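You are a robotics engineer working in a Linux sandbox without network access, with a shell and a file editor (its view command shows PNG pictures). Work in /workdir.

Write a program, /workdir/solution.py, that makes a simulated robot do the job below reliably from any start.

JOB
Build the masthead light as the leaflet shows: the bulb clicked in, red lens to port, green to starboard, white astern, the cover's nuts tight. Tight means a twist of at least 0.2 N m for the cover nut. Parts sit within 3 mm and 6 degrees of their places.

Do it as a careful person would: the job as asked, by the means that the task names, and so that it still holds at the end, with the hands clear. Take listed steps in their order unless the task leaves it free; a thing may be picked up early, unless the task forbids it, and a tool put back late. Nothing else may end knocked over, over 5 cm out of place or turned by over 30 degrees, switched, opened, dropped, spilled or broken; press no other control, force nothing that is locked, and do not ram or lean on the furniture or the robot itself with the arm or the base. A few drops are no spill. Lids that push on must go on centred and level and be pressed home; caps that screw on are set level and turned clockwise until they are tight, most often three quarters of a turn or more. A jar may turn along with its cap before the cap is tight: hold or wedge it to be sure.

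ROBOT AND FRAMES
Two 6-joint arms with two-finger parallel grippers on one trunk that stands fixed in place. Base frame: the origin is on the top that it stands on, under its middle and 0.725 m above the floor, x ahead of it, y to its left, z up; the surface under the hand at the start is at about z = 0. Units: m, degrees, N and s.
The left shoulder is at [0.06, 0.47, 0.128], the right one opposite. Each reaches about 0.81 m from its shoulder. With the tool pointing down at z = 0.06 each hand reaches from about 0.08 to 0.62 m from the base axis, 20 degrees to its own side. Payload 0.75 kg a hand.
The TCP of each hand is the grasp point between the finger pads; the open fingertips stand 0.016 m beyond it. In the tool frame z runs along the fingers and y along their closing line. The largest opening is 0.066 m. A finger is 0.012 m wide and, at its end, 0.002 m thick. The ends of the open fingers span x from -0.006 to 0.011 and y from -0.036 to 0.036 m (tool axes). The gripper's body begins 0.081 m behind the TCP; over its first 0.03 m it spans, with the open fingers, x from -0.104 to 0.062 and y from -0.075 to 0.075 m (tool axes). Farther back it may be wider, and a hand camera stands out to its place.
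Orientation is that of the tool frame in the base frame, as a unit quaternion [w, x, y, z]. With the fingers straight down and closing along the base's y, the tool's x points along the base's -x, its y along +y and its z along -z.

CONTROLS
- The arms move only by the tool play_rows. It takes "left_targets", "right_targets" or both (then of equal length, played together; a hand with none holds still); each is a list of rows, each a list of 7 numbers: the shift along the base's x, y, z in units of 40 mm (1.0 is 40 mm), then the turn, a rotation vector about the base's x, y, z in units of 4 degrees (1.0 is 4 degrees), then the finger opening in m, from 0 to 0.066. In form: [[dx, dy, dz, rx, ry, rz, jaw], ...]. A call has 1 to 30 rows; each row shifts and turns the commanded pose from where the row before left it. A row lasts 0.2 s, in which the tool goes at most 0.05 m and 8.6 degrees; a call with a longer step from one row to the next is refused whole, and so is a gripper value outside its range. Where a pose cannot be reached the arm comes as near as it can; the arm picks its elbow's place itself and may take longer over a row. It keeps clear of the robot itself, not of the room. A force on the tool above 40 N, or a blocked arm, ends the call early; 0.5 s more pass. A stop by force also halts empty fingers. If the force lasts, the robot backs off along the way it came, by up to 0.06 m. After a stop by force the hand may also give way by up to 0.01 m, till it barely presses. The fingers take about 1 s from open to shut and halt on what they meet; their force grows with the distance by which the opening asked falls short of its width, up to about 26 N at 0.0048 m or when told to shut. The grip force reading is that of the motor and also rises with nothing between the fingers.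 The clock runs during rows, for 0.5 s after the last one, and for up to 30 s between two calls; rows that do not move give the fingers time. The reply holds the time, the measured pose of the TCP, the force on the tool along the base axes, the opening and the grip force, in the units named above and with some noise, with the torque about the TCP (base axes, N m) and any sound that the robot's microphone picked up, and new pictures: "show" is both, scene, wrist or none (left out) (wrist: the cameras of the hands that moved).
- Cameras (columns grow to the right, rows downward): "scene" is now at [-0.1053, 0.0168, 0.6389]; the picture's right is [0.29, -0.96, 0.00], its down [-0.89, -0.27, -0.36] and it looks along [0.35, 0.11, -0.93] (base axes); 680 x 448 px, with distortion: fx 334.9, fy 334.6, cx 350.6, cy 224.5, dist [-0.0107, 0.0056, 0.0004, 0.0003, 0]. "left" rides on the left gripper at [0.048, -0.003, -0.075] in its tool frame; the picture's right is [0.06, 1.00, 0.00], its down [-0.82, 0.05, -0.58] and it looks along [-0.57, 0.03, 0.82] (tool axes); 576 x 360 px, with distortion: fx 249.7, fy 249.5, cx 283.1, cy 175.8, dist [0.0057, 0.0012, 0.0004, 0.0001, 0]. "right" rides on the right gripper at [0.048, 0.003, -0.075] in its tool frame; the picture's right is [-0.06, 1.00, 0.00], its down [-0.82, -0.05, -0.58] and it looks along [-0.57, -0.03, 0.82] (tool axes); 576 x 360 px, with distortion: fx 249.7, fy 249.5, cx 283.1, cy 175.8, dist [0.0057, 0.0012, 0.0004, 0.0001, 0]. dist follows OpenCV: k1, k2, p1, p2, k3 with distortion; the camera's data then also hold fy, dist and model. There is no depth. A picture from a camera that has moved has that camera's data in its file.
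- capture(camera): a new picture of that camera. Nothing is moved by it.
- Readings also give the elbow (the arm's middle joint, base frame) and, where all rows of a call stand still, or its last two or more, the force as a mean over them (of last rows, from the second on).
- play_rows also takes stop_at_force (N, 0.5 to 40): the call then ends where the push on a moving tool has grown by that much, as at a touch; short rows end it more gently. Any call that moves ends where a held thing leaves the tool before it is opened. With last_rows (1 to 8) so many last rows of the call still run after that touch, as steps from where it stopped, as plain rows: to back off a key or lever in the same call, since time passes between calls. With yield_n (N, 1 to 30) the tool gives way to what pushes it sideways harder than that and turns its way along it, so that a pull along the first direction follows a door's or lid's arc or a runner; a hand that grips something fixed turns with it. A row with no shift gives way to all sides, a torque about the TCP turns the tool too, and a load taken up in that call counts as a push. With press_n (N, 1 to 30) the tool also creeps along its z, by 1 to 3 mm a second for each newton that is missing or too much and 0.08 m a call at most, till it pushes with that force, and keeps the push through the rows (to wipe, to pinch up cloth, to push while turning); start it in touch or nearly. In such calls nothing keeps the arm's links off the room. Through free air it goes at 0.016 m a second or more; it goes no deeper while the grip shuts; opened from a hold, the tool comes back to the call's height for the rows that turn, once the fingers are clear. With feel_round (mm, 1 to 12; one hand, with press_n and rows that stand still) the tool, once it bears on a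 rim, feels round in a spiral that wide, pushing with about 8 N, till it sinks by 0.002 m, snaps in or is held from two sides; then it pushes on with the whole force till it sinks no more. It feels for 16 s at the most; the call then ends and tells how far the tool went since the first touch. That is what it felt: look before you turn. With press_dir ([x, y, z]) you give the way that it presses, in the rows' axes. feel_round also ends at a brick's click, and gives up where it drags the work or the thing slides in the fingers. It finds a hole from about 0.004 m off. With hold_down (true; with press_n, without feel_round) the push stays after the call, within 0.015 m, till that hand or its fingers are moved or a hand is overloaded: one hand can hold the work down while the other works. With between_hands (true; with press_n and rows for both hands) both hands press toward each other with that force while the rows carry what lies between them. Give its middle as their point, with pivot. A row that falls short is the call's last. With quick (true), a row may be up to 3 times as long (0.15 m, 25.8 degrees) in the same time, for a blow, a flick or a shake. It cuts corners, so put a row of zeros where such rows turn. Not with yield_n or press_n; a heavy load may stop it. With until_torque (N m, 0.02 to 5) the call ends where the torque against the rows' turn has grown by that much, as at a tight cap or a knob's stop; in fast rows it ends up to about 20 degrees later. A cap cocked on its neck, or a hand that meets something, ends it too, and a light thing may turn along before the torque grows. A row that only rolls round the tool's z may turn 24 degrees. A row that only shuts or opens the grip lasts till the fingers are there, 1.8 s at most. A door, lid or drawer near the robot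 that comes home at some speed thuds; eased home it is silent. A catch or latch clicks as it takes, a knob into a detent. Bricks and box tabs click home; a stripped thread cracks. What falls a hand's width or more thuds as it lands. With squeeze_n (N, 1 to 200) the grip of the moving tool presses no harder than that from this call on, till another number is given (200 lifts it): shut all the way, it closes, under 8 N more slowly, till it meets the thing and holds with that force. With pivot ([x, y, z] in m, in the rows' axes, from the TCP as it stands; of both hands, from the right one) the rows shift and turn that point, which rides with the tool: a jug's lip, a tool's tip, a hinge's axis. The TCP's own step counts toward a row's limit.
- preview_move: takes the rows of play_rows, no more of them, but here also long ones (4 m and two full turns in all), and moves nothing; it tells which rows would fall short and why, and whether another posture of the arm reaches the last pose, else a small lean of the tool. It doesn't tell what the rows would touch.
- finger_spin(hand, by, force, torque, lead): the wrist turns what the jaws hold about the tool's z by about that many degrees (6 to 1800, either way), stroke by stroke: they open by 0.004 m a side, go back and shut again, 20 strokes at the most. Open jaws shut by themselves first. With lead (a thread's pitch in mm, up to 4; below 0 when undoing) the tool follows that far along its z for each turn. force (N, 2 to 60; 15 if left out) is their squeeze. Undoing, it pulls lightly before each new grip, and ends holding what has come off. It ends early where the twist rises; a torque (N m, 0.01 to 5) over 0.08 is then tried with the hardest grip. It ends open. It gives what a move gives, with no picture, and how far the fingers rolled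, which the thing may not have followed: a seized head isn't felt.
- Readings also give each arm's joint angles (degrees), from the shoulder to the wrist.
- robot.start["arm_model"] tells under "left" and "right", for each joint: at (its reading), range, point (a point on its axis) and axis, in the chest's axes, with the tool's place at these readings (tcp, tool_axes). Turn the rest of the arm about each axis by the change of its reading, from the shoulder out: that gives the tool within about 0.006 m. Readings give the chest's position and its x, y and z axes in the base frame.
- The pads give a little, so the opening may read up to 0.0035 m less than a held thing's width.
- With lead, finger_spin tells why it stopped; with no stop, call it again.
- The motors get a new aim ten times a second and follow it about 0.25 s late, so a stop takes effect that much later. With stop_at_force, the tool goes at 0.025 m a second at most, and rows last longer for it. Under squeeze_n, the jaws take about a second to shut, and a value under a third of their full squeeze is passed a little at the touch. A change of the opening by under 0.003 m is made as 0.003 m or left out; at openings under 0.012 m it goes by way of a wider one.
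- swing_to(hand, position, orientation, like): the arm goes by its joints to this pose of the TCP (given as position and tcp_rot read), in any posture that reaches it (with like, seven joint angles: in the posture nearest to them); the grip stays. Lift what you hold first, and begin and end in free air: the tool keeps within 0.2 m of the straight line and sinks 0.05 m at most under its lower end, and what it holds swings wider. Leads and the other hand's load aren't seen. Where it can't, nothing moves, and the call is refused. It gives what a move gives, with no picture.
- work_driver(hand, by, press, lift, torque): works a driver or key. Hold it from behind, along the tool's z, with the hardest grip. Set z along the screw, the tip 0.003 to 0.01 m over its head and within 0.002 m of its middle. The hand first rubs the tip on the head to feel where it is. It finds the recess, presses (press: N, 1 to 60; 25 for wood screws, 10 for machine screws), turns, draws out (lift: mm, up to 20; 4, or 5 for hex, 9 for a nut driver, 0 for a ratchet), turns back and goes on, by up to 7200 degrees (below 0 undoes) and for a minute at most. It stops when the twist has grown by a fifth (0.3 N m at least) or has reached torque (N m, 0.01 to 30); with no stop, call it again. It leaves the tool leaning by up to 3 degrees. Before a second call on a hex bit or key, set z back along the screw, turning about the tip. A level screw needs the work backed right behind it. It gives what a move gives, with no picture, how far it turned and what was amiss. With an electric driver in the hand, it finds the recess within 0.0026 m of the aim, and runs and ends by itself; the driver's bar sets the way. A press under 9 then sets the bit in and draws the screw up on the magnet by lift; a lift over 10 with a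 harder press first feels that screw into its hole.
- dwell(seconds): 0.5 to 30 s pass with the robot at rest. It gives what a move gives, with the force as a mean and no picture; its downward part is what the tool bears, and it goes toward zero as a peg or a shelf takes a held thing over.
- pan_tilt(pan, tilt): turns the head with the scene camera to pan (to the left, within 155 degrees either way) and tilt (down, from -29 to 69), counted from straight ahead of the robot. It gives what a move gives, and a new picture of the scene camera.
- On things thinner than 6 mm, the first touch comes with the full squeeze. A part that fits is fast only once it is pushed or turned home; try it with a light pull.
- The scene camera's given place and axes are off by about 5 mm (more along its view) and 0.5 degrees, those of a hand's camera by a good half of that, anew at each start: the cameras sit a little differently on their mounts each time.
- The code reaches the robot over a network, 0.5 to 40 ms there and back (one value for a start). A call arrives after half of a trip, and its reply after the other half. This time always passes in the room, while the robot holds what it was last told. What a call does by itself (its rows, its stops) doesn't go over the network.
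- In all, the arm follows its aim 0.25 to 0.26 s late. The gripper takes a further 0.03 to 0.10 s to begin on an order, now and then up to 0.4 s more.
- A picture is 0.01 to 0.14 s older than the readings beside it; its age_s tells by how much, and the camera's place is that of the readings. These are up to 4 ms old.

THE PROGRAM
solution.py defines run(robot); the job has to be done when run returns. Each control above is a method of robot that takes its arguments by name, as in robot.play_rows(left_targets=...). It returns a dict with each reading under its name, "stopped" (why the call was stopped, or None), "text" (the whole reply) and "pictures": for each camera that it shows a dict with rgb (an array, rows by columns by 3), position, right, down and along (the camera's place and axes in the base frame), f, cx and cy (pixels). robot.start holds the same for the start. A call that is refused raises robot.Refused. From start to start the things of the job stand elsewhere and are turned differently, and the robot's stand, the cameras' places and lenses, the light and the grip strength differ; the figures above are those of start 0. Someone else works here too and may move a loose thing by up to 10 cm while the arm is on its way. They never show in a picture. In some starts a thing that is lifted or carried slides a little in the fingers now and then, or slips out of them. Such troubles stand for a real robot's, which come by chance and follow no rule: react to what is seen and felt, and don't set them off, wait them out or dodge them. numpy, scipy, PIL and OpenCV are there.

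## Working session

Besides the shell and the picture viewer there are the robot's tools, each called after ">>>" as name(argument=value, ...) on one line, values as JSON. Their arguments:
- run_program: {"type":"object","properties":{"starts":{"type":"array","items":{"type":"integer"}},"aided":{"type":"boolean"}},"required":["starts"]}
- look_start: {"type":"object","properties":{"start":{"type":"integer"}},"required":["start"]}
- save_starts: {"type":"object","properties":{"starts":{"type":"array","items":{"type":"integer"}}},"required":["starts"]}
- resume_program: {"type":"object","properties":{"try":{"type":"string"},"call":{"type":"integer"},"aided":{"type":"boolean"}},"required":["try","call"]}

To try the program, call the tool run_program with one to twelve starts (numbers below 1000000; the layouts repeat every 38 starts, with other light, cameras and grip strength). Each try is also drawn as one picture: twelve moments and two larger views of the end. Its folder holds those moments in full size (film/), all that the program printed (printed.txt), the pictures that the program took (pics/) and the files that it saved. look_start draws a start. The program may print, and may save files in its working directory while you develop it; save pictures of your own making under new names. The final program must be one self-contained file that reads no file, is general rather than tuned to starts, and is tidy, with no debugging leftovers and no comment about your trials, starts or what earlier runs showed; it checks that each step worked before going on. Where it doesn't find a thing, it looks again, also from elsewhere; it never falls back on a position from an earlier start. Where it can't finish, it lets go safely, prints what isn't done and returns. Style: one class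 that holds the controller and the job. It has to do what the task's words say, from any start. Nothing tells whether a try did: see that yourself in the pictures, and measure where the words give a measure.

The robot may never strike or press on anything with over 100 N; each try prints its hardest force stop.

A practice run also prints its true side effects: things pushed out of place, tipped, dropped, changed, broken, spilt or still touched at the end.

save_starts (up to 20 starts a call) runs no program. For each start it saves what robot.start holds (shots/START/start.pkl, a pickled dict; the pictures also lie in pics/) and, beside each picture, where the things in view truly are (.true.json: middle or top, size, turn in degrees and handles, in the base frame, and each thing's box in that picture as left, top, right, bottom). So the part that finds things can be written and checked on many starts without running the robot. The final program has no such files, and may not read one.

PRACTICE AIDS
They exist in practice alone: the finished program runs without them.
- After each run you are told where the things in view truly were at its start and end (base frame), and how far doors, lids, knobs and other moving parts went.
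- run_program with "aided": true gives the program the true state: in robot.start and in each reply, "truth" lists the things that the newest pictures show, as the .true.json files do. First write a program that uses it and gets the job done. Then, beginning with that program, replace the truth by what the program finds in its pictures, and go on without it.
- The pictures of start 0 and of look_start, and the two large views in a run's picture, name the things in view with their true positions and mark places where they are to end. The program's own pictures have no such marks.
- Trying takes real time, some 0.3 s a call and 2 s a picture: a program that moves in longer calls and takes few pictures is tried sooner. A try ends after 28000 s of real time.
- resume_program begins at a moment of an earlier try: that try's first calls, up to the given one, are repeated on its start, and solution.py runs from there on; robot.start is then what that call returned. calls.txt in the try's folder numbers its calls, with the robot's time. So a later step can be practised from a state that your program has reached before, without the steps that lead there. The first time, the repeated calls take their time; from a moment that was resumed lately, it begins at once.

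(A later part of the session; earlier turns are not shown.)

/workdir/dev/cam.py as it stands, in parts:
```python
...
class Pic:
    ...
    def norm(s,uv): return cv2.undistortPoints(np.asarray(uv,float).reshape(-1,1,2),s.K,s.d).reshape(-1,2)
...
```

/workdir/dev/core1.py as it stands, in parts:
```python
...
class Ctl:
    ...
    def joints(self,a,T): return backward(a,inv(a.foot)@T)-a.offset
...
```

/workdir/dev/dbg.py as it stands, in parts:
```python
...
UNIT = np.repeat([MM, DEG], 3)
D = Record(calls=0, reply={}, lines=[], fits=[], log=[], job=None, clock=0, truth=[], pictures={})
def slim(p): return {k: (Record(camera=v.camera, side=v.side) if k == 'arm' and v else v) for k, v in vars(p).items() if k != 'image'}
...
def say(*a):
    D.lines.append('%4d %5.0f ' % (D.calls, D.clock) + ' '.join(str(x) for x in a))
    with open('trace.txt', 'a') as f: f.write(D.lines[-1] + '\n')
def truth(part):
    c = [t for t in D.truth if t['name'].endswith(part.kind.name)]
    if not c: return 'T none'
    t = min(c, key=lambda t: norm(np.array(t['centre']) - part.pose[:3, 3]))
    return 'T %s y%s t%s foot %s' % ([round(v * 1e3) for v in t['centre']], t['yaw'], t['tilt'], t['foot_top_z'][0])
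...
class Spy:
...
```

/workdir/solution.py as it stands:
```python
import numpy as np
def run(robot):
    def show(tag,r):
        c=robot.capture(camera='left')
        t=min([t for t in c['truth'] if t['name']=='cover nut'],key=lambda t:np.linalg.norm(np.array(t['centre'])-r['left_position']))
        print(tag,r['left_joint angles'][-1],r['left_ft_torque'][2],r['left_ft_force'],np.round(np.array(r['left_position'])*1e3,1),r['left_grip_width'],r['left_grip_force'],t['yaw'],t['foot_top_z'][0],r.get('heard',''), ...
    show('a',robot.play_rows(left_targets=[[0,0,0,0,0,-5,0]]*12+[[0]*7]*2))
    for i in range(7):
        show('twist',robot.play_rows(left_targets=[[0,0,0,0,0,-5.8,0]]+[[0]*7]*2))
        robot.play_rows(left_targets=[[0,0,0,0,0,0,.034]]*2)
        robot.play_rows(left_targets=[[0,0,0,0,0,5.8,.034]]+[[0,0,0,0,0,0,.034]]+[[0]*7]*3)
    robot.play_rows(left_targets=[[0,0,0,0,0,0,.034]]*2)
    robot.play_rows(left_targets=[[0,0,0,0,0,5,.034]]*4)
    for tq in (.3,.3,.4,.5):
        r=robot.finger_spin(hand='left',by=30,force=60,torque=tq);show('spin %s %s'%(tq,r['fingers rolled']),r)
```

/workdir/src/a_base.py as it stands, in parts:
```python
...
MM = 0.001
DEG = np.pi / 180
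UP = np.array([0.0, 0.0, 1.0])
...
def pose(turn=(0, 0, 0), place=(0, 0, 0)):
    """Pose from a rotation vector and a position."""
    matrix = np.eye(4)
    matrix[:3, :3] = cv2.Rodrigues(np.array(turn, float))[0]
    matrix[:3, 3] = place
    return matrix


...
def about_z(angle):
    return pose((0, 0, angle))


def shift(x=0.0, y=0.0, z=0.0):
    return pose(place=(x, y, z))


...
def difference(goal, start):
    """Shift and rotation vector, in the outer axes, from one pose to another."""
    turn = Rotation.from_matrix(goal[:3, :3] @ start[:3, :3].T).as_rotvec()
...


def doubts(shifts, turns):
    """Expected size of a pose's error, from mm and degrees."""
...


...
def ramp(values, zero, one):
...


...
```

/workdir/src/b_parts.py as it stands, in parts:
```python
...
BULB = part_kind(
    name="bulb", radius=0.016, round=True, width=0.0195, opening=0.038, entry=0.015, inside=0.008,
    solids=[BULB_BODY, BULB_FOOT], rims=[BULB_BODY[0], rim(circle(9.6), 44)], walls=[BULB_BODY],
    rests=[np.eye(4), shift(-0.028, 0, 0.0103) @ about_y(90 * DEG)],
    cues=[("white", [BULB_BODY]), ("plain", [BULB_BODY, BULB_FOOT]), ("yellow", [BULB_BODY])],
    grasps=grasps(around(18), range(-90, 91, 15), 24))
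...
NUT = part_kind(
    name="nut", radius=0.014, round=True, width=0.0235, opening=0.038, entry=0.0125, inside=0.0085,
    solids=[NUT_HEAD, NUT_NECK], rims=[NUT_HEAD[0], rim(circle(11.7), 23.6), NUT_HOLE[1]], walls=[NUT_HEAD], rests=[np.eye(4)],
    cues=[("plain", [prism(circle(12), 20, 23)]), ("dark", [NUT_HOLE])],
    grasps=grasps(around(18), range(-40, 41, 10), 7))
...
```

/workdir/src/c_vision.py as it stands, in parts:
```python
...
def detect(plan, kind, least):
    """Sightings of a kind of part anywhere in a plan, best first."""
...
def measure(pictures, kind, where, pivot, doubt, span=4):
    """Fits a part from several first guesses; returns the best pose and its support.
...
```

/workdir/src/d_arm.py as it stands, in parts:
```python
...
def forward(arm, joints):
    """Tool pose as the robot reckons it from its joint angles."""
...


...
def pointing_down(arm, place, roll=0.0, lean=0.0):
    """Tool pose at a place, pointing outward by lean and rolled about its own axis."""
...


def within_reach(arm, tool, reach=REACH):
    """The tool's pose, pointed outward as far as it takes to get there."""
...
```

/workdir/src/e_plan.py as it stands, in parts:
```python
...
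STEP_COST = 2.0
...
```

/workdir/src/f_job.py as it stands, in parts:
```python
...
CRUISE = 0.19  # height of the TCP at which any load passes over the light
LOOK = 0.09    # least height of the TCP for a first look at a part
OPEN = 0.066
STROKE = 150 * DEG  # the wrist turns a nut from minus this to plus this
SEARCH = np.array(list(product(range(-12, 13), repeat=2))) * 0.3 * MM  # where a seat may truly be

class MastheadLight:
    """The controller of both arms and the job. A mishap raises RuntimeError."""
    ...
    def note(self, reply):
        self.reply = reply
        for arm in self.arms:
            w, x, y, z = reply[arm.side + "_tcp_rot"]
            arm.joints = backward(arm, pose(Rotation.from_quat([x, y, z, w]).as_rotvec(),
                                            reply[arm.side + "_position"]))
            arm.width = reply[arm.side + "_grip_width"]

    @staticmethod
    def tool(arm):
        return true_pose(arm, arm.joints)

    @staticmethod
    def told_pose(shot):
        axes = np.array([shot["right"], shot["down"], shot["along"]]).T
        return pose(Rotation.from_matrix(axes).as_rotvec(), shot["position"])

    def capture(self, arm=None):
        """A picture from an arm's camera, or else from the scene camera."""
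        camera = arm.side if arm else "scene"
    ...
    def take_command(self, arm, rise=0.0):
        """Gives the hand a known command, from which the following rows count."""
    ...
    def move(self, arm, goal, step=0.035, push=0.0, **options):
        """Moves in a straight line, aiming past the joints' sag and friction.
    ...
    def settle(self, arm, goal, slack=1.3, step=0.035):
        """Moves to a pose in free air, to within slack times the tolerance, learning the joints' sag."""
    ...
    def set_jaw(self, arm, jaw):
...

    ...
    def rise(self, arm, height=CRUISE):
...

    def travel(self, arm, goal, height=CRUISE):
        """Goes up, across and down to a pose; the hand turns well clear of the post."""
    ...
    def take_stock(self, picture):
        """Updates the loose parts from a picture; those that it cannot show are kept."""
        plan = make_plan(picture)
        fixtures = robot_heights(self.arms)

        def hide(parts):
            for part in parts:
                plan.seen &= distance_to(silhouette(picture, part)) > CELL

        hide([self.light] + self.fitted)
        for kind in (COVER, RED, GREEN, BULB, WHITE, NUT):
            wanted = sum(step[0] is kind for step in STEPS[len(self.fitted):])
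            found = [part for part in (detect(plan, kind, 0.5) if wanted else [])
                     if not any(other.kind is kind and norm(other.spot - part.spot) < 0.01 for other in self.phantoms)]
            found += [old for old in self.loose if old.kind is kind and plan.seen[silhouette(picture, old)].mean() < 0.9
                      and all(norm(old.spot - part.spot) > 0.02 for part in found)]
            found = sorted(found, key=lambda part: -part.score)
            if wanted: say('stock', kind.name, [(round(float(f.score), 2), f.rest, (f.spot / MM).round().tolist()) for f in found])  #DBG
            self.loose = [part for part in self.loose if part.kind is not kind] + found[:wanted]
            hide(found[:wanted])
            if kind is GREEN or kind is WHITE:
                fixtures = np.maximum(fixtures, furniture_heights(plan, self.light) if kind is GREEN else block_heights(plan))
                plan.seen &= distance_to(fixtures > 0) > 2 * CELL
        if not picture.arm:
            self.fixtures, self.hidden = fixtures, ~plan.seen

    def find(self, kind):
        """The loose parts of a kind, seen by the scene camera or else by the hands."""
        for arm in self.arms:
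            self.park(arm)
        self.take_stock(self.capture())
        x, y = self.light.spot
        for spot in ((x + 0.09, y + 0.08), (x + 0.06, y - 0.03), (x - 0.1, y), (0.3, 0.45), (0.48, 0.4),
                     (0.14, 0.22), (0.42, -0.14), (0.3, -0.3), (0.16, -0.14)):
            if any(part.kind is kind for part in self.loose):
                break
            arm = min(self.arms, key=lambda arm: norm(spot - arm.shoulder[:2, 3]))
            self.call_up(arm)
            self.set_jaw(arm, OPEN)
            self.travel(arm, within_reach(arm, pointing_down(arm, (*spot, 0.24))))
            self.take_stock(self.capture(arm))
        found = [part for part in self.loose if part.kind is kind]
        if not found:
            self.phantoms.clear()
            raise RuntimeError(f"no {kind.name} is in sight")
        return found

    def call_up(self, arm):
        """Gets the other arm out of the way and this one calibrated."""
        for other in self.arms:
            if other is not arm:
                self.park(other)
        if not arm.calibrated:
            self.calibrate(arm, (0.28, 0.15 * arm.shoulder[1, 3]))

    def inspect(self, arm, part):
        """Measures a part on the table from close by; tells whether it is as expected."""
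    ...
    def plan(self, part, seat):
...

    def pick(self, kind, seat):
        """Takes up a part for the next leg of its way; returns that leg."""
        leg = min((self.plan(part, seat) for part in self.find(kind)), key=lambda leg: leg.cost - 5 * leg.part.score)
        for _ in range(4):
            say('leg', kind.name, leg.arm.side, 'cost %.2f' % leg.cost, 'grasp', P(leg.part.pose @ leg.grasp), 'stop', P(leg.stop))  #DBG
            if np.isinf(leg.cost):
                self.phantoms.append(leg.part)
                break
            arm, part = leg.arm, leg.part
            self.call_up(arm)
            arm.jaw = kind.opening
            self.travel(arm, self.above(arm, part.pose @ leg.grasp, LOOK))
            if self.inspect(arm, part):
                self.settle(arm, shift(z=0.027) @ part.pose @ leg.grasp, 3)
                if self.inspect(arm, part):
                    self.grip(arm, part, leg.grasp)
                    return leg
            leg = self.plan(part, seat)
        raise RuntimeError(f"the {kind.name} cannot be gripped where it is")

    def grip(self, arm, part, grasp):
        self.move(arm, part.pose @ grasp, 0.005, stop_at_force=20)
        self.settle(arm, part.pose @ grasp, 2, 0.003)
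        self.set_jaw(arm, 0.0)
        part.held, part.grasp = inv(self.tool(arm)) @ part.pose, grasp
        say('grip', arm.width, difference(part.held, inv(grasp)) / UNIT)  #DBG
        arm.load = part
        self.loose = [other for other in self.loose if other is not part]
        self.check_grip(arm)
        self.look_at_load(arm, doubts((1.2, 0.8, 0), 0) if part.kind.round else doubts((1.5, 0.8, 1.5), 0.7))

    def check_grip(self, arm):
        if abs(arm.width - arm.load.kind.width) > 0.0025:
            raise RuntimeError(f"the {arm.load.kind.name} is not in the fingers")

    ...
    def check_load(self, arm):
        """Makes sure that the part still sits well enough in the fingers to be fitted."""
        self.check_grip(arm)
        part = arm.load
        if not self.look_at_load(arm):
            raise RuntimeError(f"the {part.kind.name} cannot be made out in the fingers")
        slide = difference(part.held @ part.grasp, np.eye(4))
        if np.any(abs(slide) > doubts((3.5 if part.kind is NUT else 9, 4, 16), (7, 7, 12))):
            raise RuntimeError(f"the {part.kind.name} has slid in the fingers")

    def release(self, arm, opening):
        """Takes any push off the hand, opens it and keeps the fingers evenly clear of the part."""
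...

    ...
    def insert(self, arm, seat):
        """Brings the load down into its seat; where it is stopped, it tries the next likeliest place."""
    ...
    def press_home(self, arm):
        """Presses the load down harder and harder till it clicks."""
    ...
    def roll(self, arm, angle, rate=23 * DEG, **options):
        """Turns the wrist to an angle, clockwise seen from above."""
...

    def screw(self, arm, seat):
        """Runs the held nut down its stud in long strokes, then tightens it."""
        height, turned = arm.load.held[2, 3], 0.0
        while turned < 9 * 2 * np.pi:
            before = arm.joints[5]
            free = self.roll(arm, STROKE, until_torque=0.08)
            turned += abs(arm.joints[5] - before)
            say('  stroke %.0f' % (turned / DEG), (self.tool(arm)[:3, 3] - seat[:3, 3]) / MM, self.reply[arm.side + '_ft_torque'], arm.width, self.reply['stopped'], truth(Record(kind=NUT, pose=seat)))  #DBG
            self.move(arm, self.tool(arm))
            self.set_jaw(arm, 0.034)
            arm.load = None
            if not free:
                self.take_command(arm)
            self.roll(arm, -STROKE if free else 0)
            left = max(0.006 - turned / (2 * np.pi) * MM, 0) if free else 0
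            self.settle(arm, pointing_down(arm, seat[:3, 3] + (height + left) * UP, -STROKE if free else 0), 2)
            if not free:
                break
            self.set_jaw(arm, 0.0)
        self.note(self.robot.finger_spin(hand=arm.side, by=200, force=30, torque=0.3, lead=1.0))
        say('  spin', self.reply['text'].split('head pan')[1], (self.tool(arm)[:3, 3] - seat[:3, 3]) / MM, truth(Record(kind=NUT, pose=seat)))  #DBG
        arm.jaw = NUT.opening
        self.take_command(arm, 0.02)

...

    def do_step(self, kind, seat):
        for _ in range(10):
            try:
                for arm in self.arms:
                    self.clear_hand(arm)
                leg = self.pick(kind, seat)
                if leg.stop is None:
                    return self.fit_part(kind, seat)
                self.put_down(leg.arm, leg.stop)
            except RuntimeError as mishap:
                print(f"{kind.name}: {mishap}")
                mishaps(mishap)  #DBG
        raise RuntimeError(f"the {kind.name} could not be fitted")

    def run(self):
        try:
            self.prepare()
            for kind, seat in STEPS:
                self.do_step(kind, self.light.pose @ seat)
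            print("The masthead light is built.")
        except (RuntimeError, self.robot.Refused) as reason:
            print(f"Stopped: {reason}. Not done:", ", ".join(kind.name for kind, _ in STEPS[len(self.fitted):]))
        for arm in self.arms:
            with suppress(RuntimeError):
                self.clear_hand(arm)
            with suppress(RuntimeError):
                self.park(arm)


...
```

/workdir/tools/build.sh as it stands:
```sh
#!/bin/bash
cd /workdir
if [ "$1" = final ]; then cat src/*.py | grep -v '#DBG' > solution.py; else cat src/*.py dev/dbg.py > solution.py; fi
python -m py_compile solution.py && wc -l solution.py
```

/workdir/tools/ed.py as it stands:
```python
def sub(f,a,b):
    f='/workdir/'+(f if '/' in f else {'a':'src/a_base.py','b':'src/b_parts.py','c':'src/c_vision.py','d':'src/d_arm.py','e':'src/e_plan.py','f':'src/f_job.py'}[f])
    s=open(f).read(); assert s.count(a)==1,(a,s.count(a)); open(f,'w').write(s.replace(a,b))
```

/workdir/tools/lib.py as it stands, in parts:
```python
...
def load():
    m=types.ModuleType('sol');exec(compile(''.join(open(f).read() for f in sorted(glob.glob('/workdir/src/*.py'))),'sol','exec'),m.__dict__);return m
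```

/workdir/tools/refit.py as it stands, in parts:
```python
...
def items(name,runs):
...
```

```bash
cd /workdir; ls tools dev; cat > tools/exp.py <<'E'
"""exp.py RUN script.py : solution.py = sources + state of RUN + script (defines exp(job))"""
import sys,pickle,base64,glob
d=pickle.load(open(f'/workdir/runs/{sys.argv[1]}/dbg.pkl','rb'))
st=base64.b64encode(pickle.dumps({k:d[k] for k in('light','head','arms')})).decode()
src=''.join(open(f).read() for f in sorted(glob.glob('/workdir/src/*.py'))+['/workdir/dev/dbg.py'])
src+=f'''
import base64
STATE=pickle.loads(base64.b64decode("{st}"))
def run(robot):
    job=MastheadLight.__new__(MastheadLight);job.robot=Spy(robot)
    job.arms=[Record(load=None,**a) for a in STATE['arms']];job.head=STATE['head']
    job.light=Record(kind=LIGHT,pose=STATE['light'],spot=STATE['light'][:2,3]);job.loose,job.fitted,job.phantoms=[],[],[];job.fixtures=job.hidden=None
    job.note(job.robot.dwell(seconds=.5))
    for a in job.arms:a.command=forward(a,a.joints);a.sag=SAG;a.jaw=0 if job.reply[a.side+'_grip_force']>5 else a.width
    try: exp(job)
    except Exception as e: say(traceback.format_exc()[-1500:]); print(repr(e)[:100])
    pickle.dump(dict(start=robot.start, log=D.log, fits=D.fits, pics={{k: slim(p) for k, p in D.pictures.items()}}, light=job.light and job.light.pose, head=job.head,
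                         arms=[{{k: v for k, v in vars(a).items() if k != 'load'}} for a in job.arms]), open('dbg.pkl', 'wb'))
'''+open(sys.argv[2]).read()
open('/workdir/solution.py','w').write(src);compile(src,'s','exec')
E
cat > dev/x1.py <<'E'
def exp(job):
    arm=job.arms[0];robot=job.robot
    seat=min((job.light.pose@s for k,s in STEPS[5:]),key=lambda s:norm(s[:3,3]-job.tool(arm)[:3,3]))
    def show(tag):
        r=job.reply;c=robot.capture(camera='left')
        t=min([t for t in c['truth'] if t['name']=='cover nut'],key=lambda t:np.linalg.norm(np.array(t['centre'])-r['left_position']))
        print(tag,r['left_joint angles'][-1],r['left_ft_torque'][2],r['left_ft_force'],(job.tool(arm)[:3,3]-seat[:3,3])/MM,r['left_grip_width'],r['left_grip_force'],t['yaw'],(r['stopped'] or '')[:40])
    job.set_jaw(arm,.034);job.take_command(arm)
    def centre(roll,h=.0235):
        job.set_jaw(arm,.034);job.take_command(arm);job.roll(arm,roll*DEG);job.settle(arm,pointing_down(arm,seat[:3,3]+h*UP,roll*DEG));job.set_jaw(arm,0)
    centre(-150);job.roll(arm,85*DEG);show('a')
    for i in range(5):
        centre(0);job.roll(arm,22*DEG);show('twist')
    for tq in (.3,.3,.4,.5):
        centre(0);job.note(robot.finger_spin(hand='left',by=30,force=60,torque=tq));show('spin %s %s'%(tq,job.reply['fingers rolled']))
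E
python tools/exp.py 019_start4 dev/x1.py
```

```text
dev:
ba.py
cam.py
core1.py
dbg.py
fitk.py
geo.py
kba.py
kin.py
lib0.py
lib1.py
x1.py
x2.py
x3.py

tools:
build.sh
ed.py
fing.py
fing2.py
geom.py
geom2.py
jm.py
jt.py
lib.py
mont.py
old.py
refit.py
rm.py
rv.py
seq.py
slides.py
summ.py
t_det.py
t_plan.py
t_sc.py
t_scene.py
tr.sh
```

>>> resume_program(try="019_start4", call=548, aided=true)

```text
start 4: the program ran to its end; ended at 979 s after 113 calls; force stops 0; side effects: none; picture: runs/023_start4/film.png
truly, at the start (base frame, m): red lens middle [0.232, 0.237, 0.025], turned -75.0 degrees; green lens middle [0.329, 0.234, 0.025], turned 56.0 degrees; white lens middle [0.202, 0.104, 0.025], turned -81.0 degrees; light cover middle [0.158, -0.127, 0.01], turned 92.0 degrees; led bulb middle [0.404, 0.194, 0.022], turned -88.0 degrees; cover nut middle [0.197, 0.184, 0.012], turned 68.0 degrees; cover nut middle [0.191, 0.009, 0.012], turned 37.0 degrees; cover nut middle [0.307, -0.154, 0.012], turned 123.0 degrees; liner cup middle [0.248, -0.47, 0.033], turned -90.0 degrees; bulb block middle [0.378, 0.37, 0.007], turned -90.0 degrees; catch pot middle [0.328, -0.63, 0.043], turned -90.0 degrees; leaflet middle [0.595, -0.67, 0.133], turned -90.0 degrees; leaflet middle [0.577, 0.076, 0.133], turned -86.0 degrees
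truly, at the end (base frame, m): white lens middle [0.296, 0.049, 0.075], turned -179.0 degrees; light cover middle [0.328, 0.05, 0.11], turned -91.0 degrees; cover nut middle [0.312, 0.011, 0.118], turned -44.0 degrees; cover nut middle [0.371, 0.05, 0.118], turned -110.0 degrees; cover nut middle [0.307, -0.154, 0.012], turned 123.0 degrees; liner cup middle [0.248, -0.47, 0.033], turned -90.0 degrees; leaflet middle [0.577, 0.076, 0.133], turned -86.0 degrees; catch pot middle [0.328, -0.63, 0.043], turned -90.0 degrees; bulb block middle [0.378, 0.37, 0.007], turned -90.0 degrees; leaflet middle [0.595, -0.67, 0.133], turned -90.0 degrees
a -84.1 0.05 [5.0, -9.3, 7.7] [-0.27 -1.48 22.45] 0.0235 26.5 -11.0 
twist -20.5 0.31 [-5.8, 7.6, 0.3] [ 0.32  0.02 21.76] 0.0235 25.9 -32.0 
twist -20.2 0.21 [5.4, -9.6, 0.1] [ 0.03  2.03 22.89] 0.0232 26.0 -32.0 
twist -20.9 0.16 [1.1, -1.7, 2.4] [-0.26  5.43 23.44] 0.0224 26.1 -36.0 
twist -21.2 0.14 [-2.4, 5.9, 0.2] [ 0.04  3.03 23.21] 0.0232 25.5 -37.0 
twist -20.8 0.15 [-3.5, 5.7, 3.0] [ 0.34  3.13 24.11] 0.0235 26.2 -37.0 
spin 0.3 28.0 -53.9 0.02 [0.2, 0.4, -0.7] [ 2.08  5.55 15.98] 0.0372 0.0 -41.0 the twist at the wrist rose to the torqu
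spin 0.3 27.0 -51.7 0.01 [2.5, -3.7, 1.0] [ 3.88  6.04 16.2 ] 0.0375 0.1 -42.0 the twist at the wrist rose to the torqu
spin 0.4 30.0 -29.0 0.03 [-2.8, 5.3, -3.0] [ 0.72  1.63 23.76] 0.0364 0.1 -43.0 
spin 0.5 30.0 -29.9 -0.01 [1.3, -2.6, 0.2] [ 2.4   2.23 23.34] 0.0367 0.1 -44.0
```

```bash
cd /workdir; python - <<'E'
import pickle,glob
for f in sorted(glob.glob('runs/01[89]*/dbg.pkl')):
    d=pickle.load(open(f,'rb'));import numpy as np
    print(f[5:16],[np.median([r[s+'_grip_force'] for n,k,r in d['log'] if r.get(s+'_grip_force',0)>10 and r[s+'_grip_width']>.02] or [0]) for s in('left','right')],end='; ')
E
cat > dev/x1.py <<'E'
def exp(job):
    arm=job.arms[0];robot=job.robot
    seat=min((job.light.pose@s for k,s in STEPS[5:]),key=lambda s:norm(s[:3,3]-job.tool(arm)[:3,3]))
    def show(tag):
        r=job.reply;c=robot.capture(camera='left')
        t=min([t for t in c['truth'] if t['name']=='cover nut'],key=lambda t:np.linalg.norm(np.array(t['centre'])-r['left_position']))
        print(tag,r['left_joint angles'][-1],r['left_ft_torque'][2],r['left_ft_force'],(job.tool(arm)[:3,3]-seat[:3,3])/MM,r['left_grip_width'],r['left_grip_force'],t['yaw'],(r['stopped'] or '')[:20])
    job.set_jaw(arm,.034);job.take_command(arm)
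    def centre(roll,h=.0225):
        job.set_jaw(arm,.034);job.take_command(arm);job.roll(arm,roll*DEG);job.settle(arm,pointing_down(arm,seat[:3,3]+h*UP,roll*DEG));job.move(arm,job.tool(arm));job.set_jaw(arm,0)
    for tq in (.08,.12,.16,.2,.2,.24,.24,.28,.28,.28,.32,.32,.36,.36):
        centre(-15);job.roll(arm,(60 if tq<.13 else 20)*DEG,3*DEG,until_torque=tq);show('twist %s'%tq)
    for tq in (.3,.3):
        centre(0);job.note(robot.finger_spin(hand='left',by=30,force=60,torque=tq));show('spin %s %s'%(tq,job.reply['fingers rolled']))
E
python tools/exp.py 019_start4 dev/x1.py
```

```text
018_start1/ [np.float64(0.0), np.float64(0.0)]; 018_start3/ [np.float64(33.0), np.float64(33.1)]; 018_start4/ [np.float64(0.0), np.float64(0.0)]; 018_start5/ [np.float64(29.0), np.float64(29.0)]; 019_start1/ [np.float64(33.0), np.float64(33.2)]; 019_start10 [np.float64(0.0), np.float64(0.0)]; 019_start11 [np.float64(32.9), np.float64(33.1)]; 019_start12 [np.float64(29.0), np.float64(29.0)]; 019_start13 [np.float64(27.0), np.float64(26.9)]; 019_start15 [np.float64(33.0), np.float64(33.0)]; 019_start16 [np.float64(33.1), np.float64(33.0)]; 019_start4/ [np.float64(26.0), np.float64(26.0)]; 
```

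>>> resume_program(try="019_start4", call=451, aided=true)

```text
start 4: the program ran to its end; ended at 905 s after 184 calls; force stops 0; side effects: none; picture: runs/024_start4/film.png
truly, at the start (base frame, m): red lens middle [0.232, 0.237, 0.025], turned -75.0 degrees; green lens middle [0.329, 0.234, 0.025], turned 56.0 degrees; white lens middle [0.202, 0.104, 0.025], turned -81.0 degrees; light cover middle [0.158, -0.127, 0.01], turned 92.0 degrees; led bulb middle [0.404, 0.194, 0.022], turned -88.0 degrees; cover nut middle [0.197, 0.184, 0.012], turned 68.0 degrees; cover nut middle [0.191, 0.009, 0.012], turned 37.0 degrees; cover nut middle [0.307, -0.154, 0.012], turned 123.0 degrees; liner cup middle [0.248, -0.47, 0.033], turned -90.0 degrees; bulb block middle [0.378, 0.37, 0.007], turned -90.0 degrees; catch pot middle [0.328, -0.63, 0.043], turned -90.0 degrees; leaflet middle [0.595, -0.67, 0.133], turned -90.0 degrees; leaflet middle [0.577, 0.076, 0.133], turned -86.0 degrees
truly, at the end (base frame, m): white lens middle [0.296, 0.049, 0.075], turned -179.0 degrees; light cover middle [0.328, 0.051, 0.11], turned -91.0 degrees; cover nut middle [0.197, 0.184, 0.012], turned 68.0 degrees; cover nut middle [0.371, 0.05, 0.118], turned -161.0 degrees; cover nut middle [0.307, -0.154, 0.012], turned 123.0 degrees; leaflet middle [0.577, 0.076, 0.133], turned -86.0 degrees; liner cup middle [0.248, -0.47, 0.033], turned -90.0 degrees; catch pot middle [0.328, -0.63, 0.043], turned -90.0 degrees; bulb block middle [0.378, 0.37, 0.007], turned -90.0 degrees; leaflet middle [0.595, -0.67, 0.133], turned -90.0 degrees
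twist 0.08 -37.2 -0.04 [-7.9, 10.6, -0.9] [ 0.55 -0.69 25.07] 0.0241 26.1 -91.0 stopped in row 19 (l
twist 0.12 -10.9 -0.1 [-6.6, 10.3, -1.2] [ 0.35 -0.18 21.6 ] 0.0232 26.1 -111.0 stopped in row 10 (l
twist 0.16 -5.4 -0.06 [-8.0, 10.8, -1.5] [ 0.26 -0.49 21.73] 0.0235 25.6 -132.0 stopped in row 9 (le
twist 0.2 -12.5 -0.09 [-7.1, 9.7, -0.8] [ 0.15 -0.08 22.1 ] 0.0235 25.9 -139.0 stopped in row 11 (l
twist 0.2 11.0 -0.05 [-8.0, 10.2, -1.0] [-0.44  0.22 23.62] 0.0235 26.3 -144.0 stopped in row 3 (le
twist 0.24 6.4 -0.01 [-8.2, 10.0, -0.6] [-0.55  0.72 22.81] 0.0235 25.7 -147.0 stopped in row 5 (le
twist 0.24 -1.1 -0.07 [-8.1, 10.6, -0.4] [-1.25  1.93 22.92] 0.0235 25.8 -148.0 stopped in row 8 (le
twist 0.28 -18.0 0.31 [-3.6, 5.5, -0.1] [-0.85  4.03 23.74] 0.023 26.2 -151.0 
twist 0.28 -18.2 0.27 [-2.5, 5.3, 1.0] [-1.13  4.52 22.21] 0.0227 26.5 -154.0 
twist 0.28 -0.6 0.03 [-8.1, 10.6, -1.2] [ 0.16 -0.19 23.92] 0.0235 25.8 -155.0 stopped in row 7 (le
twist 0.32 -18.5 0.18 [1.0, -1.8, 2.2] [-0.25  2.82 22.53] 0.0232 25.9 -156.0 
twist 0.32 -19.0 0.17 [-2.0, 3.9, 1.9] [-0.24  2.72 23.34] 0.0232 26.3 -158.0 
twist 0.36 -18.9 0.17 [2.2, -5.5, 4.5] [-0.27  2.43 21.91] 0.0235 25.9 -159.0 
twist 0.36 -18.9 0.15 [-3.4, 4.3, 0.2] [-0.06  2.42 24.51] 0.0235 26.1 -161.0 
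spin 0.3 20.0 -46.1 -0.03 [4.3, -5.9, 1.1] [ 1.93  4.12 21.74] 0.0367 0.0 -161.0 the twist at the wri
spin 0.3 20.0 -44.5 -0.02 [-3.9, 6.3, -1.9] [ 1.16  3.91 23.6 ] 0.037 0.0 -161.0 the twist at the wri
```

```bash
cd /workdir; python - <<'E'
import sys,re;sys.path.insert(0,'tools')
from ed import sub
s=open('src/f_job.py').read()
a=s.index('    def screw(self');b=s.index('    def do_step(')
s=s[:a]+'''    def regrip_nut(self, arm, place, roll):
        """Takes a fresh, centred grip on a nut on its stud, with the wrist at an angle."""
        self.move(arm, self.tool(arm))
        self.set_jaw(arm, 0.034)
        arm.load = None
        self.take_command(arm)
        self.roll(arm, roll)
        self.settle(arm, pointing_down(arm, place + 0.0225 * UP, roll), 1.7)
        self.move(arm, self.tool(arm))
        self.set_jaw(arm, 0.0)
        self.check_grip(arm, NUT)

    def run_down(self, arm, place):
        """Turns the held nut down its stud in long strokes till it bears on the cover."""
        for stroke in range(11):
            if not self.roll(arm, STROKE, until_torque=0.08):
                say('  down after', stroke, arm.joints[5] / DEG)  #DBG
                return
            self.regrip_nut(arm, place + max(0.005 - stroke * STROKE / np.pi * MM, 0) * UP, -STROKE)
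        raise RuntimeError("the nut turns without taking hold")

    def tighten(self, arm, place):
        """Twists a nut, each time with a fresh grip, till it has twice withstood the torque."""
        held = 0
        for margin in [0.08] * 9 + [0.04] * 6:
            self.regrip_nut(arm, place, -15 * DEG)
            held += not self.roll(arm, 20 * DEG, 3 * DEG, until_torque=TIGHT + margin)
            say('  twist', held, '%.0f' % (arm.joints[5] / DEG), (self.tool(arm)[:3, 3] - place) / MM, self.reply[arm.side + '_grip_force'], (self.reply['stopped'] or '')[28:60])  #DBG
            if held == 2:
                break
        self.release(arm, NUT.opening)
        return held > 0

    def find_misfit(self, arm, kind, seat):
        """Looks at a part that was let go in its seat; returns its pose if it sits wrongly."""
        self.rise(arm, 0.16)
        self.set_jaw(arm, 0.05)
        pictures = [self.capture(arm)]
        where, support = measure(pictures, kind, seat, seat, doubts((2, 2, 0), 0))
        say('seated support %.2f' % support, difference(where, seat) / UNIT, truth(Record(kind=kind, pose=where)))  #DBG
        if support > 0.5 and norm(difference(where, seat)[:3]) < 0.0035:
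            return None
        for roll in (-90, 0, 90):
            self.travel(arm, pointing_down(arm, (*seat[:2, 3], 0.17), roll * DEG), 0.17)
            pictures.append(self.capture(arm))
        seated = measure(pictures, kind, seat, seat, doubts((1, 1, 0), 0))[1]
        where, support = measure(pictures, kind, shift(z=0.006) @ seat, seat, doubts(3, 4))
        say('second look %.2f %.2f' % (seated, support), difference(where, seat) / UNIT)  #DBG
        if max(seated, support) < 0.3:
            raise RuntimeError(f"the {kind.name} has not stayed in its seat")
        return where if support > seated + 0.1 and where[2, 3] > seat[2, 3] + 0.003 else None

    def fit_part(self, kind, seat):
        """Fits the part that the building hand holds."""
        arm = self.arms[0]
        part = arm.load
        if kind.round:
            aligned = pointing_down(arm, seat[:3, 3], -STROKE if kind is NUT else 0) @ part.held
            seat = shift(*seat[:3, 3]) @ about_z(np.arctan2(aligned[1, 0], aligned[0, 0]))
        for _ in range(3):
            self.insert(arm, seat)
            if kind is NUT:
                self.run_down(arm, seat[:3, 3])
                return self.release(arm, kind.opening)
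            if kind is BULB:
                self.press_home(arm)
            else:
                self.check_load(arm)
            self.release(arm, kind.width + 0.018)
            part.pose = self.find_misfit(arm, kind, seat)
            if part.pose is None:
                return
            arm.jaw = kind.width + 0.018
            self.travel(arm, shift(z=0.03) @ part.pose @ part.grasp)
            self.settle(arm, shift(z=0.027) @ part.pose @ part.grasp, 3)
            self.grip(arm, part, part.grasp)
        raise RuntimeError(f"the {kind.name} does not stay in its seat")

'''+s[b:]
open('src/f_job.py','w').write(s)
sub('f','''    def check_grip(self, arm):
        if abs(arm.width - arm.load.kind.width) > 0.0025:
            raise RuntimeError(f"the {arm.load.kind.name} is not in the fingers")''','''    @staticmethod
    def check_grip(arm, kind):
        if abs(arm.width - kind.width) > 0.0025:
            raise RuntimeError(f"the {kind.name} is not in the fingers")''')
sub('f','''        self.check_grip(arm)
        self.look_at_load''','''        self.check_grip(arm, part.kind)
        self.look_at_load''')
sub('f','''        self.check_grip(arm)
        part = arm.load
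''','''        part = arm.load
        self.check_grip(arm, part.kind)
''')
sub('f','''OPEN = 0.066
''','''OPEN = 0.066
TIGHT = 0.2    # N m
''')
sub('f','''                self.do_step(kind, self.light.pose @ seat)
''','''                self.do_step(kind, self.light.pose @ seat)
            self.tighten_all()
''')
sub('f','''    def run(self):
''','''    def tighten_all(self):
        """Goes round the nuts twice, since tightening one can ease the others."""
        arm = self.arms[0]
        for nut in 2 * self.fitted[-3:]:
            self.travel(arm, pointing_down(arm, nut.pose[:3, 3] + 0.05 * UP), 0.17)
            self.settle(arm, pointing_down(arm, nut.pose[:3, 3] + 0.045 * UP), 3)
            nut.tight = self.tighten(arm, nut.pose[:3, 3])
            self.capture(arm); say('tight', nut.tight, truth(nut))  #DBG
        if not all(nut.tight for nut in self.fitted[-3:]):
            raise RuntimeError("a nut could not be tightened")

    def run(self):
''')
# search
sub('f','''        for spot in ((x + 0.09, y + 0.08), (x + 0.06, y - 0.03), (x - 0.1, y), (0.3, 0.45), (0.48, 0.4),
                     (0.14, 0.22), (0.42, -0.14), (0.3, -0.3), (0.16, -0.14)):
            if any(part.kind is kind for part in self.loose):
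                break
            arm = min(self.arms, key=lambda arm: norm(spot - arm.shoulder[:2, 3]))
            self.call_up(arm)
            self.set_jaw(arm, OPEN)
            self.travel(arm, within_reach(arm, pointing_down(arm, (*spot, 0.24))))
            self.take_stock(self.capture(arm))
''','''        for spot in ((x + 0.09, y + 0.08), (x + 0.06, y - 0.03), (x - 0.08, y), (0.3, 0.45), (0.48, 0.4),
                     (0.14, 0.22), (0.42, -0.14), (0.3, -0.3), (0.16, -0.14)):
            if any(part.kind is kind and part.score > 0.56 for part in self.loose):
                break
            self.take_stock(self.capture(self.hover(spot, 0.24)))
''')
sub('f','''    def call_up(self, arm):''','''    def hover(self, spot, height):
        """Brings the nearer hand over a spot, for a look; returns its arm."""
        arm = min(self.arms, key=lambda arm: norm(spot - arm.shoulder[:2, 3]))
        self.call_up(arm)
        arm.jaw = OPEN
        self.travel(arm, within_reach(arm, pointing_down(arm, (*spot, height))))
        return arm

    def call_up(self, arm):''')
sub('f','''            found = [part for part in (detect(plan, kind, 0.5) if wanted else [])
                     if not any(other.kind is kind and norm(other.spot - part.spot) < 0.01 for other in self.phantoms)]
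''','''            found = [part for part in (detect(plan, kind, 0.45) if wanted else [])
                     if part.score > 0.45 + 0.25 * ramp(norm(part.spot - self.light.spot), 0.4, 0.5)
                     and not any(other.kind is kind and norm(other.spot - part.spot) < 0.01 for other in self.phantoms)]
''')
sub('f','''            if np.isinf(leg.cost):
                self.phantoms.append(leg.part)
                break
            arm, part = leg.arm, leg.part
''','''            if leg.cost > 3 * STEP_COST:
                self.inspect(self.hover(leg.part.spot, CRUISE), leg.part)
                leg = self.plan(leg.part, seat)
            if np.isinf(leg.cost):
                self.phantoms.append(leg.part)
                break
            arm, part = leg.arm, leg.part
''')
E
tools/build.sh; python tools/t_plan.py 9
```

```text
1366 solution.py
9 10.2s |b 0.78L l3.9/30 |r 0.85 l0.1 |g 0.79 l0.1 |w 0.75 l0.1 |c 0.91 r2.1 |n 0.88 l0.0 |n 0.88 l0.0 |n 0.85 l0.0 1.0s
```

>>> run_program(starts=[6,7,9,17,28,34,36,37], aided=true)

```text
start 6: the program ran to its end; ended at 1169 s after 773 calls; force stops 0; side effects: none; picture: runs/025_start6/film.png
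truly, at the start (base frame, m): red lens middle [0.133, 0.084, 0.025], turned -174.0 degrees; green lens middle [0.165, 0.268, 0.025], turned -134.0 degrees; white lens middle [0.264, 0.209, 0.025], turned 46.0 degrees; light cover middle [0.395, -0.229, 0.01], turned -139.0 degrees; led bulb middle [0.271, 0.369, 0.022], turned -177.0 degrees; cover nut middle [0.372, -0.09, 0.012], turned 100.0 degrees; cover nut middle [0.278, -0.115, 0.012], turned 46.0 degrees; cover nut middle [0.255, -0.338, 0.012], turned 177.0 degrees; bulb block middle [0.295, 0.396, 0.007], turned -53.0 degrees; liner cup middle [0.248, -0.47, 0.033], turned -90.0 degrees; catch pot middle [0.328, -0.63, 0.043], turned -90.0 degrees; leaflet middle [0.58, 0.115, 0.133], turned -91.0 degrees; leaflet middle [0.595, -0.67, 0.133], turned -90.0 degrees
truly, at the end (base frame, m): white lens middle [0.296, 0.049, 0.075], turned 179.0 degrees; light cover middle [0.329, 0.049, 0.11], turned -90.0 degrees; cover nut middle [0.312, 0.011, 0.118], turned 50.0 degrees; cover nut middle [0.312, 0.089, 0.118], turned -19.0 degrees; cover nut middle [0.37, 0.05, 0.118], turned 178.0 degrees; liner cup middle [0.248, -0.47, 0.033], turned -90.0 degrees; bulb block middle [0.295, 0.396, 0.007], turned -53.0 degrees; catch pot middle [0.328, -0.63, 0.043], turned -90.0 degrees; leaflet middle [0.595, -0.67, 0.133], turned -90.0 degrees
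The masthead light is built.

start 7: the program ran to its end; ended at 214 s after 142 calls; force stops 0; side effects: none; picture: runs/025_start7/film.png
truly, at the start (base frame, m): red lens middle [0.204, 0.512, 0.025], turned -22.0 degrees; green lens middle [0.348, 0.296, 0.025], turned 152.0 degrees; white lens middle [0.203, 0.084, 0.025], turned -162.0 degrees; light cover middle [0.291, -0.074, 0.01], turned 3.0 degrees; led bulb middle [0.165, 0.305, 0.022], turned 118.0 degrees; cover nut middle [0.351, 0.194, 0.012], turned -176.0 degrees; cover nut middle [0.518, -0.139, 0.012], turned -16.0 degrees; cover nut middle [0.193, 0.01, 0.012], turned 85.0 degrees; liner cup middle [0.248, -0.42, 0.033], turned -90.0 degrees; bulb block middle [0.378, 0.42, 0.007], turned -90.0 degrees; catch pot middle [0.328, -0.58, 0.043], turned -90.0 degrees; leaflet middle [0.595, -0.62, 0.133], turned -90.0 degrees; leaflet middle [0.589, 0.142, 0.133], turned -89.0 degrees; rim seal middle [0.248, -0.78, 0.007], turned -90.0 degrees
truly, at the end (base frame, m): red lens middle [0.204, 0.512, 0.025], turned -22.0 degrees; green lens middle [0.348, 0.296, 0.025], turned 152.0 degrees; white lens middle [0.203, 0.084, 0.025], turned -162.0 degrees; light cover middle [0.291, -0.074, 0.01], turned 3.0 degrees; led bulb middle [0.328, 0.1, 0.072], turned 124.0 degrees; cover nut middle [0.351, 0.194, 0.012], turned -176.0 degrees; cover nut middle [0.518, -0.139, 0.012], turned -16.0 degrees; cover nut middle [0.193, 0.01, 0.012], turned 85.0 degrees; bulb block middle [0.378, 0.42, 0.007], turned -90.0 degrees; liner cup middle [0.248, -0.42, 0.033], turned -90.0 degrees; catch pot middle [0.328, -0.58, 0.043], turned -90.0 degrees; leaflet middle [0.595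, -0.62, 0.133], turned -90.0 degrees; rim seal middle [0.248, -0.78, 0.007], turned -90.0 degrees; pot lid middle [0.413, -0.78, 0.017], turned -90.0 degrees
red lens: something is in the left hand's way
red lens: something is in the left hand's way
red lens: something is in the left hand's way
KeyError('enough')

start 9: the program ran to its end; ended at 1090 s after 716 calls; force stops 0; side effects: none; picture: runs/025_start9/film.png
truly, at the start (base frame, m): red lens middle [0.257, 0.214, 0.025], turned -19.0 degrees; green lens middle [0.364, 0.429, 0.025], turned -177.0 degrees; white lens middle [0.138, 0.199, 0.025], turned 174.0 degrees; light cover middle [0.397, -0.107, 0.01], turned 1.0 degrees; led bulb middle [0.353, 0.231, 0.01], turned 14.0 degrees; cover nut middle [0.207, 0.178, 0.012], turned 2.0 degrees; cover nut middle [0.185, 0.083, 0.012], turned 23.0 degrees; cover nut middle [0.182, 0.016, 0.012], turned 143.0 degrees; bulb block middle [0.428, 0.42, 0.007], turned -90.0 degrees; liner cup middle [0.298, -0.42, 0.033], turned -90.0 degrees; catch pot middle [0.378, -0.58, 0.043], turned -90.0 degrees; leaflet middle [0.645, -0.62, 0.133], turned -90.0 degrees; rim seal middle [0.298, -0.78, 0.007], turned -90.0 degrees
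truly, at the end (base frame, m): white lens middle [0.347, 0.099, 0.075], turned 180.0 degrees; light cover middle [0.378, 0.1, 0.11], turned -90.0 degrees; cover nut middle [0.362, 0.139, 0.118], turned 113.0 degrees; cover nut middle [0.362, 0.061, 0.118], turned -172.0 degrees; cover nut middle [0.42, 0.1, 0.118], turned -41.0 degrees; liner cup middle [0.298, -0.42, 0.033], turned -90.0 degrees; catch pot middle [0.378, -0.58, 0.043], turned -90.0 degrees; bulb block middle [0.428, 0.42, 0.007], turned -90.0 degrees; rim seal middle [0.298, -0.78, 0.007], turned -90.0 degrees; leaflet middle [0.645, -0.62, 0.133], turned -90.0 degrees; pot lid middle [0.463, -0.78, 0.017], turned -90.0 degrees
The masthead light is built.

start 17: the program ran to its end; ended at 925 s after 636 calls; force stops 0; side effects: none; picture: runs/025_start17/film.png
truly, at the start (base frame, m): red lens middle [0.262, 0.285, 0.025], turned 165.0 degrees; green lens middle [0.466, 0.42, 0.025], turned -84.0 degrees; white lens middle [0.247, 0.168, 0.025], turned -120.0 degrees; light cover middle [0.329, -0.226, 0.01], turned -140.0 degrees; led bulb middle [0.189, -0.005, 0.022], turned 85.0 degrees; cover nut middle [0.429, 0.035, 0.012], turned 41.0 degrees; cover nut middle [0.231, -0.067, 0.012], turned 15.0 degrees; cover nut middle [0.362, -0.081, 0.012], turned 125.0 degrees; leaflet middle [0.569, 0.036, 0.133], turned -92.0 degrees; bulb block middle [0.378, 0.37, 0.007], turned -90.0 degrees
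truly, at the end (base frame, m): white lens middle [0.296, 0.049, 0.075], turned 180.0 degrees; light cover middle [0.328, 0.05, 0.11], turned -89.0 degrees; cover nut middle [0.429, 0.035, 0.012], turned 41.0 degrees; cover nut middle [0.37, 0.05, 0.118], turned -166.0 degrees; cover nut middle [0.312, 0.011, 0.118], turned 95.0 degrees; leaflet middle [0.569, 0.036, 0.133], turned -92.0 degrees; liner cup middle [0.248, -0.47, 0.033], turned -90.0 degrees; catch pot middle [0.328, -0.63, 0.043], turned -90.0 degrees; bulb block middle [0.378, 0.37, 0.007], turned -90.0 degrees; leaflet middle [0.595, -0.67, 0.133], turned -90.0 degrees
nut: the nut cannot be gripped where it is
nut: the nut cannot be gripped where it is
nut: the nut cannot be gripped where it is
KeyError('enough')

start 28: the program ran to its end; ended at 943 s after 635 calls; force stops 0; side effects: ml cover is still touched; picture: runs/025_start28/film.png
truly, at the start (base frame, m): red lens middle [0.233, 0.345, 0.025], turned 49.0 degrees; green lens middle [0.435, 0.251, 0.025], turned 0.0 degrees; white lens middle [0.235, 0.243, 0.025], turned -152.0 degrees; light cover middle [0.288, -0.131, 0.01], turned 170.0 degrees; led bulb middle [0.439, 0.081, 0.022], turned -137.0 degrees; cover nut middle [0.389, -0.119, 0.012], turned -68.0 degrees; cover nut middle [0.196, 0.083, 0.012], turned -102.0 degrees; cover nut middle [0.236, -0.028, 0.012], turned -160.0 degrees; bulb block middle [0.378, 0.37, 0.007], turned -90.0 degrees; liner cup middle [0.248, -0.47, 0.033], turned -90.0 degrees; catch pot middle [0.328, -0.63, 0.043], turned -90.0 degrees; leaflet middle [0.601, 0.138, 0.133], turned -90.0 degrees; leaflet middle [0.595, -0.67, 0.133], turned -90.0 degrees
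truly, at the end (base frame, m): red lens middle [0.347, 0.079, 0.075], turned 57.0 degrees; green lens middle [0.347, 0.022, 0.075], turned -56.0 degrees; white lens middle [0.296, 0.049, 0.075], turned -180.0 degrees; light cover middle [0.328, 0.049, 0.11], turned -90.0 degrees; cover nut middle [0.312, 0.011, 0.118], turned -108.0 degrees; cover nut middle [0.37, 0.05, 0.118], turned 145.0 degrees; cover nut middle [0.236, -0.028, 0.012], turned -160.0 degrees; bulb block middle [0.378, 0.37, 0.007], turned -90.0 degrees; leaflet middle [0.601, 0.138, 0.133], turned -90.0 degrees
nut: something is in the right hand's way
nut: the nut is not where it was seen
nut: something is in the right hand's way
KeyError('enough')

start 34: the program ran to its end; ended at 249 s after 141 calls; force stops 0; side effects: none; picture: runs/025_start34/film.png
truly, at the start (base frame, m): red lens middle [0.228, 0.258, 0.025], turned -153.0 degrees; green lens middle [0.416, 0.276, 0.025], turned 85.0 degrees; white lens middle [0.182, -0.013, 0.025], turned -110.0 degrees; light cover middle [0.135, 0.118, 0.01], turned 6.0 degrees; led bulb middle [0.452, 0.075, 0.022], turned -35.0 degrees; cover nut middle [0.324, -0.173, 0.012], turned 125.0 degrees; cover nut middle [0.432, -0.033, 0.012], turned 115.0 degrees; cover nut middle [0.414, -0.137, 0.012], turned 151.0 degrees; bulb block middle [0.378, 0.37, 0.007], turned -90.0 degrees; leaflet middle [0.593, 0.102, 0.133], turned -90.0 degrees
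truly, at the end (base frame, m): red lens middle [0.228, 0.258, 0.025], turned -153.0 degrees; green lens middle [0.416, 0.276, 0.025], turned 85.0 degrees; white lens middle [0.182, -0.013, 0.025], turned -110.0 degrees; light cover middle [0.135, 0.118, 0.01], turned 6.0 degrees; led bulb middle [0.452, 0.075, 0.022], turned -35.0 degrees; cover nut middle [0.324, -0.173, 0.012], turned 125.0 degrees; cover nut middle [0.432, -0.033, 0.012], turned 115.0 degrees; cover nut middle [0.414, -0.137, 0.012], turned 151.0 degrees; leaflet middle [0.593, 0.102, 0.133], turned -90.0 degrees; liner cup middle [0.248, -0.47, 0.033], turned -90.0 degrees; catch pot middle [0.328, -0.63, 0.043], turned -90.0 degrees; bulb block middle [0.378, 0.37, 0.007], turned -90.0 degrees; leaflet middle [0.595, -0.67, 0.133], turned -90.0 degrees
bulb: the bulb is not where it was seen
bulb: no bulb is in sight
bulb: the bulb is not where it was seen
KeyError('enough')

start 36: the program ran to its end; ended at 956 s after 640 calls; force stops 0; side effects: none; picture: runs/025_start36/film.png
truly, at the start (base frame, m): red lens middle [0.21, 0.027, 0.025], turned -104.0 degrees; green lens middle [0.219, 0.096, 0.025], turned 129.0 degrees; white lens middle [0.362, 0.262, 0.025], turned -48.0 degrees; light cover middle [0.425, -0.191, 0.01], turned 38.0 degrees; led bulb middle [0.396, 0.176, 0.01], turned 0.0 degrees; cover nut middle [0.447, -0.053, 0.012], turned 114.0 degrees; cover nut middle [0.505, 0.006, 0.012], turned 37.0 degrees; cover nut middle [0.141, -0.131, 0.012], turned -102.0 degrees; bulb block middle [0.428, 0.37, 0.007], turned -90.0 degrees; leaflet middle [0.64, 0.123, 0.133], turned -92.0 degrees
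truly, at the end (base frame, m): white lens middle [0.347, 0.05, 0.075], turned -180.0 degrees; light cover middle [0.379, 0.049, 0.11], turned -90.0 degrees; cover nut middle [0.421, 0.05, 0.118], turned 19.0 degrees; cover nut middle [0.505, 0.006, 0.012], turned 37.0 degrees; cover nut middle [0.409, 0.012, 0.119], turned 46.0 degrees; leaflet middle [0.64, 0.123, 0.133], turned -92.0 degrees; liner cup middle [0.298, -0.47, 0.033], turned -90.0 degrees; catch pot middle [0.378, -0.63, 0.043], turned -90.0 degrees; bulb block middle [0.428, 0.37, 0.007], turned -90.0 degrees; leaflet middle [0.645, -0.67, 0.133], turned -90.0 degrees; rim seal middle [0.298, -0.83, 0.007], turned -90.0 degrees
nut: the nut is not in the fingers
nut: something is in the left hand's way
nut: the nut is not where it was seen
KeyError('enough')

start 37: the program ran to its end; ended at 745 s after 511 calls; force stops 0; side effects: none; picture: runs/025_start37/film.png
truly, at the start (base frame, m): red lens middle [0.189, 0.399, 0.025], turned 96.0 degrees; green lens middle [0.362, 0.293, 0.025], turned 158.0 degrees; white lens middle [0.497, 0.085, 0.025], turned 31.0 degrees; light cover middle [0.152, 0.077, 0.01], turned 34.0 degrees; led bulb middle [0.334, 0.196, 0.022], turned 38.0 degrees; cover nut middle [0.417, 0.268, 0.012], turned -20.0 degrees; cover nut middle [0.429, 0.005, 0.012], turned -165.0 degrees; cover nut middle [0.319, -0.091, 0.012], turned -10.0 degrees; liner cup middle [0.298, -0.42, 0.033], turned -90.0 degrees; bulb block middle [0.428, 0.42, 0.007], turned -90.0 degrees; catch pot middle [0.378, -0.58, 0.043], turned -90.0 degrees; leaflet middle [0.645, -0.62, 0.133], turned -90.0 degrees; rim seal middle [0.298, -0.78, 0.007], turned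 -90.0 degrees
truly, at the end (base frame, m): light cover middle [0.378, 0.1, 0.11], turned -90.0 degrees; cover nut middle [0.421, 0.1, 0.118], turned -114.0 degrees; cover nut middle [0.261, -0.079, 0.012], turned -9.0 degrees; liner cup middle [0.298, -0.42, 0.033], turned -90.0 degrees; catch pot middle [0.378, -0.58, 0.043], turned -90.0 degrees; rim seal middle [0.298, -0.78, 0.007], turned -90.0 degrees; leaflet middle [0.645, -0.62, 0.133], turned -90.0 degrees; pot lid middle [0.463, -0.78, 0.017], turned -90.0 degrees
nut: the nut is not where it was seen
nut: stopped in row 3 (left hand): the force on the tool changed by as much as was asked; the commanded pose now lies on the row's line, as far along as the tool got
nut: stopped in row 6 (left hand): the force on the tool changed by as much as was asked; the commanded pose now lies on the row's line, as far along as the tool got
KeyError('enough')
```

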